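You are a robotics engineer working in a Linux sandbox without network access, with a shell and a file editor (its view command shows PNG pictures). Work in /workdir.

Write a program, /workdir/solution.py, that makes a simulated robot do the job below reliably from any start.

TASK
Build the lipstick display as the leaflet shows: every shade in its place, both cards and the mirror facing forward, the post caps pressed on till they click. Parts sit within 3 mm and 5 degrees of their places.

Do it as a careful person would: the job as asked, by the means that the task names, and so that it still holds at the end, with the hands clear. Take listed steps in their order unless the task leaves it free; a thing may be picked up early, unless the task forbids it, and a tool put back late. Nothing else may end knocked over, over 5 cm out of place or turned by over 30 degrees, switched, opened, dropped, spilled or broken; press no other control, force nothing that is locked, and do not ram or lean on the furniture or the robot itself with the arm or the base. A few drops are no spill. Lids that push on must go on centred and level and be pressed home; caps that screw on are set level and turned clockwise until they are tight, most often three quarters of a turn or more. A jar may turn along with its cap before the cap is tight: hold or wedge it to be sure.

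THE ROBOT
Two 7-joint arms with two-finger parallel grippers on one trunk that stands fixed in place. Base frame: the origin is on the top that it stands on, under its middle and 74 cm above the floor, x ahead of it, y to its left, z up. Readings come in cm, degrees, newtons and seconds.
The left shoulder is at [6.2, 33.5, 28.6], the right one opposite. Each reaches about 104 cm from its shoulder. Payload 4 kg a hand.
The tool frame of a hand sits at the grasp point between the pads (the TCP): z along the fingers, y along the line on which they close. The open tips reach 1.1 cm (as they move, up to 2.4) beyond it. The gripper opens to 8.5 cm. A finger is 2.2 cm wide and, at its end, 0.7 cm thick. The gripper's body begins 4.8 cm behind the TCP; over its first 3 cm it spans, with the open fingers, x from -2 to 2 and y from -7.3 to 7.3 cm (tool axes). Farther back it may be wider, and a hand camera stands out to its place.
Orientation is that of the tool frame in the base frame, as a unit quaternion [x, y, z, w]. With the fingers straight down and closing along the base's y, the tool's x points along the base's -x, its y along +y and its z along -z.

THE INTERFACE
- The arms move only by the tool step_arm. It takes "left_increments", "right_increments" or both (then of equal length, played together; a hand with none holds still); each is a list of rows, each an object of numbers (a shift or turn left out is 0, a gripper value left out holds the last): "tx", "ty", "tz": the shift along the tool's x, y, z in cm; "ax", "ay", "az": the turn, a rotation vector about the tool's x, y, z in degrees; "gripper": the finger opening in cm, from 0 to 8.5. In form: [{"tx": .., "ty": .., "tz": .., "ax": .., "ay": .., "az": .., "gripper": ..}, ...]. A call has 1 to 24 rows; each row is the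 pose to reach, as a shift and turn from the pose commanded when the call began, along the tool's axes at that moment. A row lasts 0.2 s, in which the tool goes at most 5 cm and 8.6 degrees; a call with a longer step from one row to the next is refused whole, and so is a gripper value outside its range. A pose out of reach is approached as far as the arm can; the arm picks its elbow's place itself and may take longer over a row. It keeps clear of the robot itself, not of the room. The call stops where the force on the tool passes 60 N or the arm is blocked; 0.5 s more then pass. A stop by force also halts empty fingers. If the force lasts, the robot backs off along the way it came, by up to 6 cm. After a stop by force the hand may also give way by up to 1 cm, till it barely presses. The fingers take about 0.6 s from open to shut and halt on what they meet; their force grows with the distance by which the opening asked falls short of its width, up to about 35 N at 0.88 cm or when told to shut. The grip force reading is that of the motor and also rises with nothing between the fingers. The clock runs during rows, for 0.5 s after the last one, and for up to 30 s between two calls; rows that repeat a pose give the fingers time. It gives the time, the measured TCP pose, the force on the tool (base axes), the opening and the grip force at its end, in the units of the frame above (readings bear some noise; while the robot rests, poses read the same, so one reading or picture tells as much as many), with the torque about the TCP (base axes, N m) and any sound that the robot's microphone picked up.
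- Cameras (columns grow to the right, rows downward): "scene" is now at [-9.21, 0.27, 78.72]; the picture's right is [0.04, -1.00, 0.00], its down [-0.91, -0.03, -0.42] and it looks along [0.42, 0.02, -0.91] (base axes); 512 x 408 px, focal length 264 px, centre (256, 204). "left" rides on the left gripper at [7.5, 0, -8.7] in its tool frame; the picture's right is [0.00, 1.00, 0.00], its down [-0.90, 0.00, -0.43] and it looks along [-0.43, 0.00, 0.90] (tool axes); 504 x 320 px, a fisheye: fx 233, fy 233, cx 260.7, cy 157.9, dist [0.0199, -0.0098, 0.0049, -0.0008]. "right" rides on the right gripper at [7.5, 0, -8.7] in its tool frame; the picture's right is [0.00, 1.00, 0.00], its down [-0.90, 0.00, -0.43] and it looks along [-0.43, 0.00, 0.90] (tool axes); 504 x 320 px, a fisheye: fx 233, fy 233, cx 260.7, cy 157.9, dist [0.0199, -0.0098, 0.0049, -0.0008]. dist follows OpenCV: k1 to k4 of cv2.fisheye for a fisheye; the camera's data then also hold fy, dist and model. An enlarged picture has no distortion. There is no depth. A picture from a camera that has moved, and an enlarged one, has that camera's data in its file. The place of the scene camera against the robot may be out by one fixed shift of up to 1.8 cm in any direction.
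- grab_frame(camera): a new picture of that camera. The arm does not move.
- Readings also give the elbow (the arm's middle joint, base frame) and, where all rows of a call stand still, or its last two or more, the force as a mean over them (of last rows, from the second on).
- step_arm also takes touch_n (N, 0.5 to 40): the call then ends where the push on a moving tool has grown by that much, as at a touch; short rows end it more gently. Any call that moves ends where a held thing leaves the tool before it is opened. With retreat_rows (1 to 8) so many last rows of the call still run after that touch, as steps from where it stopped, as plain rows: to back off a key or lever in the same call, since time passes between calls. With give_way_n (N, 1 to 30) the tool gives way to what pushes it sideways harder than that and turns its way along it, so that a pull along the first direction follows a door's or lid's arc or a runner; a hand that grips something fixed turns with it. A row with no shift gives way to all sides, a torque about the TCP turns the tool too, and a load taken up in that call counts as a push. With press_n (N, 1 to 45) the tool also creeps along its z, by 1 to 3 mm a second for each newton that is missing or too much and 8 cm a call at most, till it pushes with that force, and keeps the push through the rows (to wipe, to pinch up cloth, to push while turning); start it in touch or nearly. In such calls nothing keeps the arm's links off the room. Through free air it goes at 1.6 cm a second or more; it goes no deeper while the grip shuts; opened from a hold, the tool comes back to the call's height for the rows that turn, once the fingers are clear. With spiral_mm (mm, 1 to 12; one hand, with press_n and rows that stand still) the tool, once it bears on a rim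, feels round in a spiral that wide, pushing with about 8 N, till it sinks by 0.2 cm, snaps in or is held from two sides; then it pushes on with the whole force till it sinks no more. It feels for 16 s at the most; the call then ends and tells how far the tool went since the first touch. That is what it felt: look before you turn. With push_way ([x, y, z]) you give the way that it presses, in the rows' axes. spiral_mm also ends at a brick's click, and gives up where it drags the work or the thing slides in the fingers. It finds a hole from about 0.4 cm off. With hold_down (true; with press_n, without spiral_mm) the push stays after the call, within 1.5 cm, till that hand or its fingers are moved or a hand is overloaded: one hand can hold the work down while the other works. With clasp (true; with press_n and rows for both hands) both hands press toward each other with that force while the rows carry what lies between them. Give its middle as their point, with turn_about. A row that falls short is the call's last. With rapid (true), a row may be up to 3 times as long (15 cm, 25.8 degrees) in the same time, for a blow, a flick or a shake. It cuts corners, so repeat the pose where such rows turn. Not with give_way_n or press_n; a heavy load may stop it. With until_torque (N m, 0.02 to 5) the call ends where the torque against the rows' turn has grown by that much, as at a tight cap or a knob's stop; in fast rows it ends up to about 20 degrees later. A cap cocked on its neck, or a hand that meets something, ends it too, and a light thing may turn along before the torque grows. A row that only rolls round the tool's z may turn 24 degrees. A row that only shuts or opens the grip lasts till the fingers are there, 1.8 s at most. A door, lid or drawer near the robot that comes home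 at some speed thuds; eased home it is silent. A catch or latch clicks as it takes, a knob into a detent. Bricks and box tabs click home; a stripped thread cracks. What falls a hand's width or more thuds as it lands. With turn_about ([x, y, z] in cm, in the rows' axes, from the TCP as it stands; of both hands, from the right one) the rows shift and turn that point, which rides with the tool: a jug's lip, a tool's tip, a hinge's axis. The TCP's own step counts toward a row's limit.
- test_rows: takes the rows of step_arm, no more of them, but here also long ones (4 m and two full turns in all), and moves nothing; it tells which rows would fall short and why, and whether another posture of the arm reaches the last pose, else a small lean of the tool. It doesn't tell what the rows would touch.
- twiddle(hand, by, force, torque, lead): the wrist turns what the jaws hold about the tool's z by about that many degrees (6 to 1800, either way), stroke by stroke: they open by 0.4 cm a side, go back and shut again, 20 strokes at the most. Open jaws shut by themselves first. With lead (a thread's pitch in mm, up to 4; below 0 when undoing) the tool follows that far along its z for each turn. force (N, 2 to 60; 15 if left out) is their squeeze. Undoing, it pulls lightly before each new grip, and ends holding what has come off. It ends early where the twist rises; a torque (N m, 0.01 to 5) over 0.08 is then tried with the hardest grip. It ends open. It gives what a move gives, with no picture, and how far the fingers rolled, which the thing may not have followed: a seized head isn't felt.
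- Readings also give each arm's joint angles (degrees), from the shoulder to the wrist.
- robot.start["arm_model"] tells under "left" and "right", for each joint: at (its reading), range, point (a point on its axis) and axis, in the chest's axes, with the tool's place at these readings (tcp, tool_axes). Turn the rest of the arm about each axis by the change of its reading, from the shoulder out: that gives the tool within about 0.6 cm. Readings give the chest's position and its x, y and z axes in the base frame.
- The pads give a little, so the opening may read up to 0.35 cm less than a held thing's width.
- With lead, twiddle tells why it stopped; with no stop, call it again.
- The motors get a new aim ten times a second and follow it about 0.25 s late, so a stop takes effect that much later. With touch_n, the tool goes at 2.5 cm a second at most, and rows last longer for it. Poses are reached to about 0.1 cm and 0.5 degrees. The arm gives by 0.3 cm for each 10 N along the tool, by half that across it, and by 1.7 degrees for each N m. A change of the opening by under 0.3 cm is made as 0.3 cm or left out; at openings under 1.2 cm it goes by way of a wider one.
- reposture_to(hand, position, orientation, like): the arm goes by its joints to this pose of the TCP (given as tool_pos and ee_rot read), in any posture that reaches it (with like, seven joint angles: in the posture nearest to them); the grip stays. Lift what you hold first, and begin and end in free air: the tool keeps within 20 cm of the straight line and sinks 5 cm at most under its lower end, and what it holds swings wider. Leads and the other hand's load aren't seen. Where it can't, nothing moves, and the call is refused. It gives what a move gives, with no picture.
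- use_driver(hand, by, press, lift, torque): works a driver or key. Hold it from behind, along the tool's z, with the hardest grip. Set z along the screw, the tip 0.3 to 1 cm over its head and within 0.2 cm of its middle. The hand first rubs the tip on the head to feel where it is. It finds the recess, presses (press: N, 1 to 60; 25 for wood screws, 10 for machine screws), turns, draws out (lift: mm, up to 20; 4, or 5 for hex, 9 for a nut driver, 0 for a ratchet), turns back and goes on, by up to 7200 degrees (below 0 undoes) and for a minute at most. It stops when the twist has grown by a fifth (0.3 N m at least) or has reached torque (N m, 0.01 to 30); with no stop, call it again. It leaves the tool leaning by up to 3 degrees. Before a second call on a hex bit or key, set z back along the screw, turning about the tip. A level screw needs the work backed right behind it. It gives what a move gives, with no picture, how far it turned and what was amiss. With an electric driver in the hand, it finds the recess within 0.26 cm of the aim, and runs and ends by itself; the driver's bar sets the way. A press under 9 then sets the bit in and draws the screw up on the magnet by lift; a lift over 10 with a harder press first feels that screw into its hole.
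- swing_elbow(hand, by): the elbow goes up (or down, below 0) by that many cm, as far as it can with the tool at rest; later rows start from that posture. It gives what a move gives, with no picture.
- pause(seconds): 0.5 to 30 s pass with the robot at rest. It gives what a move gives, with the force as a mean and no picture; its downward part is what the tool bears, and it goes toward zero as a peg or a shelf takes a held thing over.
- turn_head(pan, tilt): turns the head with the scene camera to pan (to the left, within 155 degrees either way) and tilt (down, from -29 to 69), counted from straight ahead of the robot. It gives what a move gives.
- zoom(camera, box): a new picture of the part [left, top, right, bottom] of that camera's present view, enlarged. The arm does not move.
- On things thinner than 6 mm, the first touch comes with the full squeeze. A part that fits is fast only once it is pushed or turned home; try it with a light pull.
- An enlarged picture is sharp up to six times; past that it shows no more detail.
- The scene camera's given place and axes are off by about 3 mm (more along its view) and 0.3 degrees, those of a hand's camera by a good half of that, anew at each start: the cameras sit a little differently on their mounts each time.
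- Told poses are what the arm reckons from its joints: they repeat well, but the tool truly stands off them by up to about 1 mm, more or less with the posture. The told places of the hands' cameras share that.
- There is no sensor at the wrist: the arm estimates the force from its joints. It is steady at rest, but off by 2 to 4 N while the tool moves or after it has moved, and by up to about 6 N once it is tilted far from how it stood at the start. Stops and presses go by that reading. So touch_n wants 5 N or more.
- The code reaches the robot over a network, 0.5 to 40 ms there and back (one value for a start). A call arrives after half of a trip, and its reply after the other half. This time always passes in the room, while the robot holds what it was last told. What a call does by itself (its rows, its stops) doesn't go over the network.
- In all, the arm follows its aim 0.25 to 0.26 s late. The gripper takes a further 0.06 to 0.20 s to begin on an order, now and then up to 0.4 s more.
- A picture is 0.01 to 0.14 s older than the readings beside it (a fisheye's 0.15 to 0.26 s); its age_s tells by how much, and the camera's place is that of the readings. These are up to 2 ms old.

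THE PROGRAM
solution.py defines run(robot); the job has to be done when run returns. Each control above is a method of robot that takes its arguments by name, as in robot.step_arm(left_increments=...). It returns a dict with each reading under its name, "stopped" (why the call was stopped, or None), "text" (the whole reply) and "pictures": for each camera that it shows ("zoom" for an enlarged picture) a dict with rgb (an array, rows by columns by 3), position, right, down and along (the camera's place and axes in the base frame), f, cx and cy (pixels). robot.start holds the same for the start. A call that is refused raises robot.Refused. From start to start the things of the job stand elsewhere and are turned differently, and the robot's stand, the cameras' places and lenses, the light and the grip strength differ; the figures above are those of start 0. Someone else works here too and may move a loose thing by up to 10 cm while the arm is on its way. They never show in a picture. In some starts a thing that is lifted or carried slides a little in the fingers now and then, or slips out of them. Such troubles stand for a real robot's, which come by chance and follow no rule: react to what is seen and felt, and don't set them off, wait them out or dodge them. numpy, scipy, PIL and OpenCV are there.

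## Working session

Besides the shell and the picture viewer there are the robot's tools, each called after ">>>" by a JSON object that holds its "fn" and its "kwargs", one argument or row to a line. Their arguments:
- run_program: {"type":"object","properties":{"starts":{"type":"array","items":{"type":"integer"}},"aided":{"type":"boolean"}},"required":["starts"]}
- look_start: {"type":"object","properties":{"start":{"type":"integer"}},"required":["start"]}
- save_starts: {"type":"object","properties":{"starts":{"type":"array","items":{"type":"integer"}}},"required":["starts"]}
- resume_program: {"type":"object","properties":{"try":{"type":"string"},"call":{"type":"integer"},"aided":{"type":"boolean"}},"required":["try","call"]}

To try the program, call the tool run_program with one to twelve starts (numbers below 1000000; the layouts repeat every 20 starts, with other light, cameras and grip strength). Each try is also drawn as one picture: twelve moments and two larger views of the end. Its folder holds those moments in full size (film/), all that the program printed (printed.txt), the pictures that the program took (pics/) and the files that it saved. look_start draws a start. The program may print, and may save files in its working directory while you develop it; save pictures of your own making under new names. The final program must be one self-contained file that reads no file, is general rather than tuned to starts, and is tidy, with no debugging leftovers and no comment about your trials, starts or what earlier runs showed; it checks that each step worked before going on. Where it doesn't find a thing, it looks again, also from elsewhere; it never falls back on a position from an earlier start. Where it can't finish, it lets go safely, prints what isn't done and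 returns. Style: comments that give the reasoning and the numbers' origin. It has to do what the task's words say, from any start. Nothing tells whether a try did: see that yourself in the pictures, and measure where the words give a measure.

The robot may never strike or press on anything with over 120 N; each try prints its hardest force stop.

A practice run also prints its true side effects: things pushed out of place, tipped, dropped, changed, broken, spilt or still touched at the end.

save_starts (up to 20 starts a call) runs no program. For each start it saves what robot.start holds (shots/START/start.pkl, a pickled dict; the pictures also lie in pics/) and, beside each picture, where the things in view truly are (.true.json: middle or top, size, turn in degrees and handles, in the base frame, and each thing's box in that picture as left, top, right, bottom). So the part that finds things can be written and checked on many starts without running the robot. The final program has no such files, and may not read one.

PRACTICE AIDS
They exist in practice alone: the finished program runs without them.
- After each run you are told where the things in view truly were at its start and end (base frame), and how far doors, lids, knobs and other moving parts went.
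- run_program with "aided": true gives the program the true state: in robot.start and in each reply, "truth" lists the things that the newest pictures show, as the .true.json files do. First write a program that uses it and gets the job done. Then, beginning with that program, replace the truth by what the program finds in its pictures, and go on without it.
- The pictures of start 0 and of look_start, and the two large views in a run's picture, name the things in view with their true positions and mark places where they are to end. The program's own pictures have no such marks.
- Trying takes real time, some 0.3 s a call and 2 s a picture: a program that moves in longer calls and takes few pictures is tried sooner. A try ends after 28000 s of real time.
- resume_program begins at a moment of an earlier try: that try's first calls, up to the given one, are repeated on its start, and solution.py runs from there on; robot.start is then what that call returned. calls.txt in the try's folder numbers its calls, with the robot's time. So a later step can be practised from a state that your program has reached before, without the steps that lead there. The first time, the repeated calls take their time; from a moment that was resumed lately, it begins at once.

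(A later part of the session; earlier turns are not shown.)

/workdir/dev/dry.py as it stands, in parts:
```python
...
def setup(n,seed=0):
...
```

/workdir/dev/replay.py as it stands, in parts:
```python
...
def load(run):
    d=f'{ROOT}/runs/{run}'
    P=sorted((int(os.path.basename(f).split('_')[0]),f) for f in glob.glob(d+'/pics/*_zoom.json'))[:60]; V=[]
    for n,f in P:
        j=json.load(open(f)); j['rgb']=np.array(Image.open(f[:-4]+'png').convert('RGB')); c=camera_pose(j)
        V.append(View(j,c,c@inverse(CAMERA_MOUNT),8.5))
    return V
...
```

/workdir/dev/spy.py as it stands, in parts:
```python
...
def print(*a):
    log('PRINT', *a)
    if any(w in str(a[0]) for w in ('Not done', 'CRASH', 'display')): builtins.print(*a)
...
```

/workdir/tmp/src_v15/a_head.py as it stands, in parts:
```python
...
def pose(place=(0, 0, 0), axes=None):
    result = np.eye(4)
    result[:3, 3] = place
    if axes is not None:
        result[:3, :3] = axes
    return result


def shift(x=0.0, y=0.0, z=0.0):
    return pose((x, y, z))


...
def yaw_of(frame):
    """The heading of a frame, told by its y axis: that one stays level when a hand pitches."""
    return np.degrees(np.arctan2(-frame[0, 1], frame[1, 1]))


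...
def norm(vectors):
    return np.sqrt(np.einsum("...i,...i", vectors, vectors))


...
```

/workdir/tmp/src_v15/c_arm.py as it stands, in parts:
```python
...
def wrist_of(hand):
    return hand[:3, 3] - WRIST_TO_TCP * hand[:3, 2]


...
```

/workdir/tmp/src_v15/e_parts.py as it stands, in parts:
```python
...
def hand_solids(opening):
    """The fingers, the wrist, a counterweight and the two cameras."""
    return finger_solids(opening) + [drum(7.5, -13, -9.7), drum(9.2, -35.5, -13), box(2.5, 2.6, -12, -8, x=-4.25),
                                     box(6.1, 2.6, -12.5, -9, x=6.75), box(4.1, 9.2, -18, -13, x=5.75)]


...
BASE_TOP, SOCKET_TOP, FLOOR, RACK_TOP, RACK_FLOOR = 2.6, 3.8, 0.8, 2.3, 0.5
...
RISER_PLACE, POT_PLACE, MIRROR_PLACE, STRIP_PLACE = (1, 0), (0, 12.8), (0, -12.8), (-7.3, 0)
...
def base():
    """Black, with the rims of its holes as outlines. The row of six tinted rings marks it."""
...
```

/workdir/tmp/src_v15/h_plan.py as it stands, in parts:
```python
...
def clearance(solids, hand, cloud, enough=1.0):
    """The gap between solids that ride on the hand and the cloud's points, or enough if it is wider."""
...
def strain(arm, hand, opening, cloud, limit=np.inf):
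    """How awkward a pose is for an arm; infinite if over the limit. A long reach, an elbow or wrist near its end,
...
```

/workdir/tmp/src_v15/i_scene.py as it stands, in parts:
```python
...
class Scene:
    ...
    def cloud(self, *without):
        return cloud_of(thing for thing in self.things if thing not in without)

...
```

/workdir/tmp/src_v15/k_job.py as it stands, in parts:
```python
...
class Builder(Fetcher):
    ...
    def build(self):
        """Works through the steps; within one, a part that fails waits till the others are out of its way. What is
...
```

```bash
cd /workdir/dev && cat > mir.py <<'E'
from dry import *
class Stop(Exception): pass
for n in map(int,sys.argv[1:]):
    b=setup(n,0); b.survey=lambda:None
    def attempt(thing,action,old=b.attempt):
        if thing is b.mirror: raise Stop
        old(thing,action)
    b.attempt=attempt
    try: b.build()
    except Stop: pass
    m=b.mirror; cloud=b.cloud(m); place=b.base.pose@shift(*MIRROR_PLACE,FLOOR); print(n,'base',b.base.pose[:2,3],'working',b.working.side)
    for arm in b.arms:
        for g in m.grasps:
            put=strain(arm,place@g.hand,1.4,cloud); pick=max(strain(arm,m.pose@g.hand,1.9,cloud),0)
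            if put<np.inf:
                h=place@g.hand
                print('  ',arm.side,'yaw',round(yaw_of(h)),'z',h[2,3].round(1),'lean',h[:2,2].round(2),'put',round(put,1),'pick',round(pick,1),'gap',round(clearance(hand_solids(1.4),h,cloud),2),'wrist',wrist_of(h).round(0), 'fold',norm(wrist_of(h)-arm.shoulder).round(1))
E
python3 mir.py 15 4; cd ..; python3 - <<'E'
L=[l.split() for l in open('runs/067_start75/calls.txt') if l[0].isdigit()]
import itertools
for k,g in itertools.groupby(L,key=lambda l:l[3]):
    g=list(g)
    if k=='test_rows' and len(g)>2: print(g[0],g[-1],len(g))
E
```

```text
15 base [23.2 -1. ] working left
   left yaw 90 z 12.5 lean [0.   0.34] put 1.1 pick 1.7 gap 0.85 wrist [ 23. -25.  42.] fold 61.8
   left yaw 90 z 13.2 lean [0.   0.34] put 1.0 pick 1.4 gap 0.97 wrist [ 23. -25.  42.] fold 61.9
   left yaw 90 z 12.3 lean [0.  0.5] put 1.5 pick 2.6 gap 1.0 wrist [ 23. -30.  39.] fold 66.2
   left yaw 90 z 13.0 lean [0.  0.5] put 1.8 pick 2.1 gap 1.0 wrist [ 23. -30.  40.] fold 66.3
4 base [23.2 -5.8] working right
   left yaw 90 z 12.5 lean [0.   0.34] put 2.4 pick 0.9 gap 0.85 wrist [ 23. -30.  42.] fold 66.3
   left yaw 90 z 13.2 lean [0.   0.34] put 2.7 pick 0.7 gap 0.97 wrist [ 23. -30.  42.] fold 66.4
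```

```bash
cd /workdir && python3 - <<'E'
import glob,re,json
d='runs/067_start75'
L=[l.split() for l in open(d+'/calls.txt') if l[0].isdigit()]
Z=[l for l in L if l[3]=='zoom']
P=sorted((int(re.findall(r'/(\d+)_zoom',p)[0]),p) for p in glob.glob(d+'/pics/*_zoom.json'))
last=0
for z,(n,p) in zip(Z,P):
    off=n-int(z[0])
    if off!=last or 760<n<1000: print(z[0],z[1],'pic',n,'off',off,json.load(open(p))['position'])
    last=off
E
```

```text
18 28.4 pic 22 off 4 [2.15, 64.7, 44.86]
26 37.3 pic 31 off 5 [27.96, 52.4, 44.62]
34 42.5 pic 40 off 6 [28.03, 36.48, 44.74]
43 50.4 pic 51 off 8 [27.93, 20.47, 44.68]
51 55.6 pic 60 off 9 [28.07, 4.48, 44.69]
59 61.4 pic 69 off 10 [27.94, -11.5, 44.7]
67 66.9 pic 78 off 11 [10.09, 4.49, 44.71]
83 86.1 pic 97 off 14 [1.9, -64.42, 44.72]
92 97.0 pic 107 off 15 [27.99, -52.55, 44.77]
100 102.1 pic 116 off 16 [27.92, -36.48, 44.65]
108 108.4 pic 125 off 17 [28.03, -20.51, 44.71]
116 113.5 pic 134 off 18 [28.0, -4.53, 44.69]
124 119.5 pic 143 off 19 [28.02, 11.44, 44.69]
132 125.0 pic 152 off 20 [9.93, -4.43, 44.7]
141 136.1 pic 162 off 21 [17.53, -0.73, 28.69]
149 141.1 pic 171 off 22 [15.1, -0.9, 40.69]
159 155.2 pic 182 off 23 [23.04, -6.25, 28.74]
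167 160.1 pic 191 off 24 [22.95, -8.75, 40.75]
183 171.4 pic 208 off 25 [30.82, -0.82, 40.66]
191 178.1 pic 217 off 26 [23.11, 4.71, 28.65]
216 214.9 pic 245 off 29 [17.42, -0.87, 28.73]
232 226.3 pic 262 off 30 [22.92, -6.43, 28.7]
248 237.8 pic 279 off 31 [28.54, -0.83, 28.66]
265 251.3 pic 297 off 32 [22.96, 4.58, 28.66]
282 283.6 pic 315 off 33 [32.07, 32.62, 29.69]
290 291.1 pic 324 off 34 [32.08, 32.6, 24.7]
299 305.6 pic 334 off 35 [29.26, 3.03, 31.49]
313 321.2 pic 349 off 36 [29.13, 2.96, 31.93]
328 340.0 pic 365 off 37 [32.21, 44.51, 21.44]
342 364.2 pic 380 off 38 [29.2, -23.07, 28.26]
366 390.0 pic 405 off 39 [36.43, 41.5, 21.12]
383 413.1 pic 423 off 40 [29.25, 8.88, 34.4]
392 422.6 pic 433 off 41 [29.19, 8.95, 31.95]
411 443.9 pic 453 off 42 [22.26, 8.92, 37.85]
429 475.3 pic 472 off 43 [16.92, 23.85, 20.93]
450 502.2 pic 494 off 44 [29.21, 18.15, 32.56]
486 540.1 pic 531 off 45 [19.38, 31.42, 23.12]
498 551.6 pic 544 off 46 [19.18, 31.29, 13.71]
522 583.4 pic 569 off 47 [29.15, -8.76, 37.62]
552 624.9 pic 600 off 48 [52.02, -2.53, 20.48]
573 650.5 pic 622 off 49 [21.59, -8.37, 17.51]
597 682.5 pic 647 off 50 [20.27, -39.52, 22.22]
616 715.4 pic 667 off 51 [18.25, 5.11, 26.58]
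649 755.4 pic 701 off 52 [22.36, -44.76, 16.71]
674 795.2 pic 727 off 53 [16.28, 1.08, 27.13]
709 833.0 pic 762 off 53 [34.65, -2.88, 16.92]
713 836.9 pic 767 off 54 [34.68, -2.88, 23.91]
732 870.4 pic 786 off 54 [31.27, -32.55, 22.33]
736 874.7 pic 790 off 54 [31.45, -32.61, 18.0]
740 877.8 pic 794 off 54 [31.54, -32.57, 17.98]
749 891.5 pic 804 off 55 [29.8, -6.74, 26.73]
752 893.5 pic 807 off 55 [29.8, -6.87, 24.15]
753 893.6 pic 808 off 55 [29.8, -6.87, 24.15]
759 901.1 pic 814 off 55 [29.86, -6.89, 21.36]
763 905.1 pic 818 off 55 [29.86, -6.89, 28.39]
785 944.3 pic 841 off 56 [27.58, 39.61, 22.4]
789 948.5 pic 845 off 56 [27.61, 39.42, 18.27]
793 952.0 pic 849 off 56 [27.58, 39.54, 15.34]
797 954.9 pic 853 off 56 [27.76, 39.45, 15.3]
806 970.0 pic 862 off 56 [15.6, 6.98, 20.9]
807 970.1 pic 863 off 56 [15.6, 6.98, 20.9]
811 976.5 pic 867 off 56 [15.03, 6.92, 17.35]
815 979.1 pic 871 off 56 [15.7, 6.96, 18.38]
816 979.2 pic 872 off 56 [15.7, 6.96, 18.38]
822 986.9 pic 879 off 57 [15.66, 6.96, 15.55]
834 998.5 pic 891 off 57 [6.58, 7.1, 29.56]
843 1008.0 pic 900 off 57 [46.99, 32.18, 22.0]
847 1013.1 pic 904 off 57 [47.05, 32.04, 15.15]
851 1016.5 pic 908 off 57 [46.88, 32.05, 15.18]
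860 1033.1 pic 917 off 57 [25.78, 6.99, 21.24]
863 1035.0 pic 920 off 57 [25.9, 7.08, 18.81]
864 1035.2 pic 921 off 57 [25.9, 7.08, 18.81]
870 1042.8 pic 928 off 58 [25.88, 7.05, 15.92]
874 1046.8 pic 932 off 58 [25.87, 7.04, 22.87]
885 1061.7 pic 943 off 58 [24.99, -26.27, 14.31]
889 1066.2 pic 947 off 58 [25.06, -26.32, 8.94]
893 1069.1 pic 951 off 58 [25.03, -26.33, 8.91]
904 1093.8 pic 962 off 58 [6.5, 8.16, 15.06]
907 1095.7 pic 966 off 59 [6.49, 8.01, 12.58]
908 1096.0 pic 967 off 59 [6.5, 8.01, 12.58]
914 1103.6 pic 973 off 59 [6.4, 8.13, 9.87]
918 1107.8 pic 977 off 59 [6.39, 8.07, 16.9]
936 1142.0 pic 995 off 59 [27.91, -29.27, 20.94]
940 1146.3 pic 999 off 59 [27.99, -29.18, 16.11]
953 1163.0 pic 1013 off 60 [24.18, -0.76, 22.19]
1007 1222.9 pic 1068 off 61 [14.22, -6.98, 23.12]
1044 1292.0 pic 1106 off 62 [12.93, 7.32, 17.79]
1099 1354.7 pic 1162 off 63 [13.26, 2.9, 21.46]
1161 1436.5 pic 1225 off 64 [32.01, 14.14, 22.44]
```

```bash
cd /workdir && md5sum solution.py && cat src/*.py | md5sum && wc -l src/*.py && ls runs | tail -12 && cat runs/067_start75/printed.txt | head -60
```

```text
1baea30ce5fd2140e3d83f9711e16d47  solution.py
1baea30ce5fd2140e3d83f9711e16d47  -
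   112 src/a_head.py
    82 src/b_view.py
   197 src/c_arm.py
   111 src/d_shapes.py
   318 src/e_parts.py
   107 src/f_fit.py
   159 src/g_search.py
   158 src/h_plan.py
   373 src/i_scene.py
   398 src/j_handler.py
   137 src/k_job.py
  2152 total
064_start68
064_start69
064_start70
065_start7
066_start71
066_start72
066_start73
066_start74
067_start75
067_start76
067_start78
067_start79
Trouble: no arm can bring the mirror to its place.
Trouble: no arm can bring the mirror to its place.
Trouble: no arm can bring the mirror to its place.
Trouble: no arm can bring the mirror to its place.
Trouble: no arm can bring the mirror to its place.
Trouble: no arm can bring the mirror to its place.
Trouble: no arm can bring the mirror to its place.
Trouble: no arm can bring the mirror to its place.
The display is built.
```

```bash
cd /workdir && sed -n 750,800p runs/067_start75/calls.txt | cut -c1-220
```

```text
750 892.5 s step_arm
751 893.5 s pause
752 893.5 s zoom
753 893.6 s zoom
754 894.4 s step_arm
755 895.1 s step_arm
756 897.6 s step_arm
757 900.1 s step_arm
758 901.1 s pause
759 901.1 s zoom
760 902.1 s step_arm
761 904.1 s step_arm
762 905.1 s pause
763 905.1 s zoom
764 905.9 s test_rows
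765 906.9 s test_rows
766 908.4 s step_arm
767 908.7 s test_rows
768 909.4 s step_arm
769 915.5 s step_arm
770 917.8 s step_arm
771 918.6 s swing_elbow
772 921.8 s reposture_to
773 922.8 s step_arm
774 923.8 s pause
775 923.9 s test_rows
776 924.1 s test_rows
777 924.8 s step_arm
778 930.3 s step_arm
779 936.4 s step_arm
780 938.2 s step_arm
781 939.8 s swing_elbow
782 942.2 s step_arm
783 943.2 s pause
784 944.2 s pause
785 944.3 s zoom
786 945.0 s step_arm
787 947.5 s step_arm
788 948.5 s pause
789 948.5 s zoom
790 949.3 s step_arm
791 951.0 s step_arm
792 952.0 s pause
793 952.0 s zoom
794 952.8 s step_arm
795 953.9 s step_arm
796 954.9 s pause
797 954.9 s zoom
798 956.5 s step_arm
799 956.5 s test_rows
800 957.6 s step_arm
```

```bash
cd /workdir && cat src/h_plan.py src/k_job.py
```

```text
# ---------------------------------------------------------------------------------------------------------------------
# Choosing arm, grasp and way
# ---------------------------------------------------------------------------------------------------------------------

LET_GO = 0.6        # the fingers open by this much more than a thing's width to let go of it
ROOMY, TIGHT = (2.0,), (1.3, 0.7)       # the room to keep round hand and load on the way
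OVER_PARTS = 9.5    # whatever travels stays above this height: the tallest loose part is 7.8 cm
# The first 10 cm of the way from a hand's camera to what its fingers hold.
SIGHT_LINE = placed([box(0.2, 0.2, 0, 10)], shift(*CAMERA_MOUNT[:3, 3]) @ turn(y=-30))[0]


def cloud_of(things):
    """Points on the things' surfaces, sorted by y so that those near a place are quickly cut out."""
    points = np.vstack([carry(thing.pose, thing.skin) for thing in things if thing.pose is not None])
    return np.asfortranarray(points[np.argsort(points[:, 1])])


def lowest(solids, hand):
    rows = hand[2] @ np.array([solid.frame for solid in solids])
    return np.min(rows[:, 3] - (np.abs(rows[:, :3]) * [solid.half for solid in solids]).sum(1))


def clearance(solids, hand, cloud, enough=1.0):
    """The gap between solids that ride on the hand and the cloud's points, or enough if it is wider."""
    if lowest(solids, hand) < 0.1:
        return -1.0
    frames = hand @ np.array([solid.frame for solid in solids])
    extents = np.einsum("nij,nj->ni", np.abs(frames[:, :3, :3]), [solid.half for solid in solids]) + enough
    lows, highs = frames[:, :3, 3] - extents, frames[:, :3, 3] + extents

    def within(points, low, high):
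        x, _, z = (points := points[slice(*np.searchsorted(points[:, 1], (low[1], high[1])))]).T
        return points[(x > low[0]) & (x < high[0]) & (z > low[2]) & (z < high[2])]

    cloud = within(cloud, lows.min(0), highs.max(0))
    for solid, low, high in zip(solids, lows, highs) if len(cloud) else ():
        near = within(cloud, low, high)
        if len(near) and enough > 0:
            enough = min(enough, solid.gaps(carry(inverse(hand), near)).min())
    return enough


def strain(arm, hand, opening, cloud, limit=np.inf):
    """How awkward a pose is for an arm; infinite if over the limit. A long reach, an elbow or wrist near its end,
    little room to rise, a blocked line of sight and a narrow gap round the hand each add about 1."""
    if hand[2, 2] > -0.4:       # leaning by over 65 degrees, the wrist would come near the table
        return np.inf
    cost = norm(hand[:2, 3] - arm.shoulder[:2]) / 50 + 2 * max(FOLDED + 2 - norm(wrist_of(hand) - arm.shoulder), 0) \
        + max(14 - arm.headroom(hand), 0) / 2
    for rise in (0, 4, 8):
        wrist_turn = arm.wrist_turn(shift(z=rise) @ hand) if cost < limit else None
        if wrist_turn is None or abs(wrist_turn) > 165:     # the last joint ends at 175 degrees
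            return np.inf
        cost += (wrist_turn / 350) ** 2
    cost += 1.5 * (clearance([SIGHT_LINE], hand, cloud, 0.3) < 0.3)
    gap = 1.0
    for rise in (0, 3, 6):
        gap = clearance(hand_solids(opening), shift(z=rise) @ hand, cloud, gap)
        if gap < 0.12 or cost + 6 * (1 - gap) ** 2 > limit:
            return np.inf
    return cost + 6 * (1 - gap) ** 2


@dataclass
class Plan:
    arm: Arm
    grasp: Grasp
    spin: np.ndarray        # the thing's turn about its own axis that the grasp counts from
    opening: float
    place: np.ndarray       # where the thing, so turned, is to be let go
    cost: float


def plan_move(arms, thing, start, places, cloud, barred):
    """The least awkward way to take a thing at start and bring it to one of the places, or None. barred lists arms with
    poses that they have turned out not to reach."""
    def rate(hand, opening, limit):
        if any(other is arm and norm((wrist_of(hand) - wrist_of(bad))[:2]) < 3 for other, bad in barred):
            return np.inf
        return strain(arm, hand, opening, cloud, limit)

    best = Plan(None, None, None, 0, None, np.inf)
    for grasp, arm in itertools.product(thing.low_grasps if lies(start) else thing.grasps, arms):
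        put, goal = best.cost - grasp.cost - 0.4, None      # no way of taking it costs less than 0.4
        for place in places if put > 0 else ():
            cost = rate(place @ grasp.hand, min(grasp.width + LET_GO, WIDE), put)
            put, goal = (cost, place) if cost < put else (put, goal)
        for (extra, toll), spin in itertools.product(((2.0, 0), (1.1, 1.0)), thing.spins() if goal is not None else ()):
            cost, opening = grasp.cost + put + toll, min(grasp.width + extra, WIDE)
            cost += rate(start @ spin @ grasp.hand, opening, best.cost - cost)
            if cost < best.cost:
                best = Plan(arm, grasp, spin, opening, goal, cost)
    return best if best.arm else None


def passable(arm, hand, solids, cloud, room):
    return lowest(solids, hand) > OVER_PARTS and arm.wrist_turn(hand) is not None \
        and clearance(solids, hand, cloud, room + 0.1) > room


def arch(arm, start, goal, solids, cloud, room):
    """Straight up and round the shoulder to a pose over the goal, as low as leaves this room all round; or None."""
    def raised(hand, height, most=np.inf):
        return shift(z=min(max(height - hand[2, 3], 0), arm.headroom(hand), most)) @ hand

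    def free(hand, room=room):
        return clearance(solids, hand, cloud, room + 0.1) > room

    for height in range(int(min(start[2, 3], goal[2, 3])), 48):
        first, last = raised(start, height), raised(goal, height)
        if any(high[2, 3] > low[2, 3] + GROOVE + 0.5 and not free(high, 0.1)
               for low, high in ((start, first), (goal, last))):
            break       # what is met past the depth of the deepest hole overhangs the way up
        if lowest(solids, last) > OVER_PARTS and free(last) and free(first):
            way = arm.swing(first, last)
            way = [raised(hand, height, 3 * min(i + 1, len(way) - 1 - i)) for i, hand in enumerate(way)]
            if all(passable(arm, hand, solids, cloud, room) for hand in way):
                return [first] + way
    return None


def sidestep(arm, hand, solids, cloud, length):
    """For a pose that may be hemmed in: a rise over the parts and the level step that gains most room; or None."""
    if not length:
        return []
    over = shift(z=max(OVER_PARTS + 0.5 - lowest(solids, hand), 0)) @ hand
    steps = [shift(*step) @ over for step in circle(length, 0)]
    steps = [step for step in steps if all(
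        arm.wrist_turn(frame) is not None and clearance(solids, frame, cloud) > 0.1
        for frame in (between(over, step, share) for share in np.linspace(0, 1, length // 2 + 1)))]
    rooms = [min(clearance(solids, shift(z=z) @ step, cloud, 8) for z in (0, 8)) for step in steps]
    return [over, steps[np.argmax(rooms)]] if steps else None


def sagged(arm, way, start, goal, solids, cloud):
    """An arch with each pose as low as leaves room all round, and with slopes of 3 cm from one pose to the next."""
    def sag(hand):
        return next(i for i in itertools.count() if not passable(arm, shift(z=-i - 1) @ hand, solids, cloud, ROOMY[0]))

    lows = np.array([hand[2, 3] - sag(hand) for hand in way])
    lows[[0, -1]] = np.maximum(lows[[0, -1]], (start[2, 3], goal[2, 3]))
    steps = np.arange(len(way))
    return [shift(z=min(np.max(lows - 3 * np.abs(steps - i)) - hand[2, 3], 0)) @ hand for i, hand in enumerate(way)]


def ways(arm, start, goal, solids, cloud, rooms, low=False):
    """Lists of poses that lead from start to a pose over the goal, the roomiest and plainest first. A load is best
    carried low, where a fall does least harm."""
    outs, backs = (lru_cache(partial(sidestep, arm, hand, solids, cloud)) for hand in (start, goal))
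    for room, out, back in itertools.product(rooms, (0, 8, 16), (0, 8, 16)):
        if outs(out) is not None and backs(back) is not None:
            ends = ([start] + outs(out))[-1], ([goal] + backs(back))[-1]
            if way := arch(arm, *ends, solids, cloud, room):
                if low:
                    yield outs(out) + sagged(arm, way, *ends, solids, cloud) + backs(back)[::-1]
                yield outs(out) + way + backs(back)[::-1]


# ---------------------------------------------------------------------------------------------------------------------
# The job
# ---------------------------------------------------------------------------------------------------------------------

ROUNDS = 8          # how often a part is tried; getting at a fallen one may take five rounds


def stands_at(frame, place):
    """The task allows 0.3 cm and 5 degrees."""
    return norm((frame - place)[:3, 3]) < 0.3 and tilt_of(frame) < 3


class Builder(Fetcher):
    @property
    def clicks(self):
        return sum(arm.clicks for arm in self.arms)

    def insert(self, thing, place, depth, holders):
        if not stands_at(thing.pose, place):        # one that slips out over its hole may drop in
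            self.let_go(self.lower(self.fetch(thing, place), depth, holders))

    def into_base(self, thing, spot, yaw=0, rim=BASE_TOP):
        self.insert(thing, self.base.pose @ shift(*spot, FLOOR) @ turn(z=yaw), rim - FLOOR, [self.base])

    def into_riser(self, thing, hole):
        self.insert(thing, self.riser.pose @ shift(*hole, RISER_TOP - HOLE), HOLE, [self.riser])

    def slide_header(self, thing):
        left, right = (post.pose[:3, 3] for post in self.posts)
        middle = shift(*(left + right) / 2) @ turn(z=bearing_of(left - right) - 90)
        self.insert(thing, middle @ shift(z=POST_TOP - GROOVE), GROOVE, self.posts)

    def cap_post(self, thing, holder, clicks):
        """Sets a cap on its peg and presses it with the shut fingertips till there are more clicks than before."""
        self.insert(thing, holder.pose @ shift(z=POST_TOP), PEG, [holder])
        over = level(thing.pose) @ shift(z=CAP_TOP + finger_reach(0) + 3)
        if not self.go_to_any([over @ fingers_down(yaw) for yaw in range(0, 360, 30)], 0.0):
            raise Trouble("no hand gets over the post cap")
        arm = self.working
        top = shift(z=-3) @ arm.pose
        self.move(arm, [shift(z=0.6) @ top])
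        arm.touch(shift(z=-0.5) @ top)
        for force in (15, 25, 35, 45):      # push fits take up to 45 N
            if self.clicks == clicks:
                arm.press(force)
        self.move(arm, [shift(z=5) @ top], step=1.0)
        if self.clicks == clicks:
            raise Lost("the post cap did not click", thing.pose)

    def set_riser(self, thing):
        """The header card leaves no room for an upright hand over the riser's recess. So the riser goes in leaning
        forward, as deep as the recess takes it that way, and slides home when it is let go."""
        home = self.base.pose @ shift(*RISER_PLACE, FLOOR)
        if stands_at(thing.pose, home):
            return
        entry = self.base.pose @ shift(*RISER_PLACE, BASE_TOP) @ shift(x=-2.05) @ turn(y=-8.6) @ shift(2, 0, -0.85)
        place = self.fetch(thing, entry)
        hold, arm = self.hold, self.hold.arm
        hold.rests += [home, place]
        self.travel(arm, hold.hand_at(shift(-0.5, 0, 2) @ place))
        self.regard()
        place = self.sight(place, 1, [self.base])
        self.move(arm, [hold.hand_at(shift(z=1.2) @ place)])
        arm.touch(hold.hand_at(place))
        view = self.let_go(home, (-0.2, 0, 1.2))
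        found, _ = best_of(fit(thing.solids, frame, [view], (0.2, 0.1, 0.5, 2, 4, 0.3), self.screens(thing))
                           for frame in (thing.pose, entry))
        if not stands_at(found, home):
            thing.pose = found
            raise Trouble("the gloss riser has not slid home")

    def steps(self):
        """The leaflet's seven steps. Each gives its parts, each with how it goes in, and the parts that it rests on."""
        yield {post: partial(self.into_base, spot=spot, yaw=yaw, rim=SOCKET_TOP)
               for post, spot, yaw in zip(self.posts, SOCKETS, (0, 180))}, []
        yield {self.header: self.slide_header}, self.posts
        for cap, post in zip(self.caps, self.posts):
            yield {cap: partial(self.cap_post, holder=post, clicks=self.clicks)}, [self.header]
        yield {self.riser: self.set_riser}, []
        yield {gloss: partial(self.into_riser, hole=hole)
               for gloss, hole in zip(self.glosses, RISER_HOLES)}, [self.riser]
        for parts in (zip((self.mirror, self.strip, self.pot), (MIRROR_PLACE, STRIP_PLACE, POT_PLACE)),
                      zip(self.lipsticks, RINGS)):
            yield {thing: partial(self.into_base, spot=spot) for thing, spot in parts}, []

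    def works(self, task, thing):
        """Runs a task on a part. If it goes wrong, that is told and the hand rises clear."""
        try:
            task(thing)
            return True
        except Trouble as trouble:
            print(f"Trouble: {trouble}.")
            if isinstance(trouble, Lost):
                thing.pose, thing.haunts = None, trouble.haunts
            if (arm := self.working) and arm.pose[2, 3] < 2 * OVER_PARTS:
                arm.follow([shift(z=np.clip(arm.headroom(arm.pose), 0, 5)) @ arm.pose], step=1.0)
            return False

    def attempt(self, thing, action):
        """Tries to put in one part. After a failure the hand is freed, and lost parts are looked for at once, lest the
        hand knock them over."""
        known = [other for other in self.loose if other is not thing and other.pose is not None]
        if thing.pose is not None and self.works(action, thing):
            self.done.add(thing)
        if self.hold:
            self.works(self.put_back, thing)
        for other in [thing] + known:
            if other.pose is None:
                self.works(self.find, other)

    def build(self):
        """Works through the steps; within one, a part that fails waits till the others are out of its way. What is
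        still left at the end is tried again, as the table is clear by then."""
        try:
            self.survey()
        except Trouble as trouble:      # nothing can be done without it, so it gets a second try
            print(f"Trouble: {trouble}.")
            self.survey()
        for parts, supports in itertools.chain(self.steps(), self.steps()):
            barred = {thing: {ROOMY: [], TIGHT: []} for thing in parts}
            for _, thing in itertools.product(range(ROUNDS), parts):
                if thing not in self.done and self.done.issuperset(supports):
                    self.barred = barred[thing]
                    self.attempt(thing, parts[thing])
        self.engage(None)


def run(robot):
    builder = Builder(robot)
    try:
        builder.build()
    except Trouble as trouble:
        print(f"Trouble: {trouble}.")
    missing = [thing.name for thing in builder.racked + builder.loose if thing not in builder.done]
    print(f"Not done: {', '.join(missing)}." if missing else "The display is built.")
```

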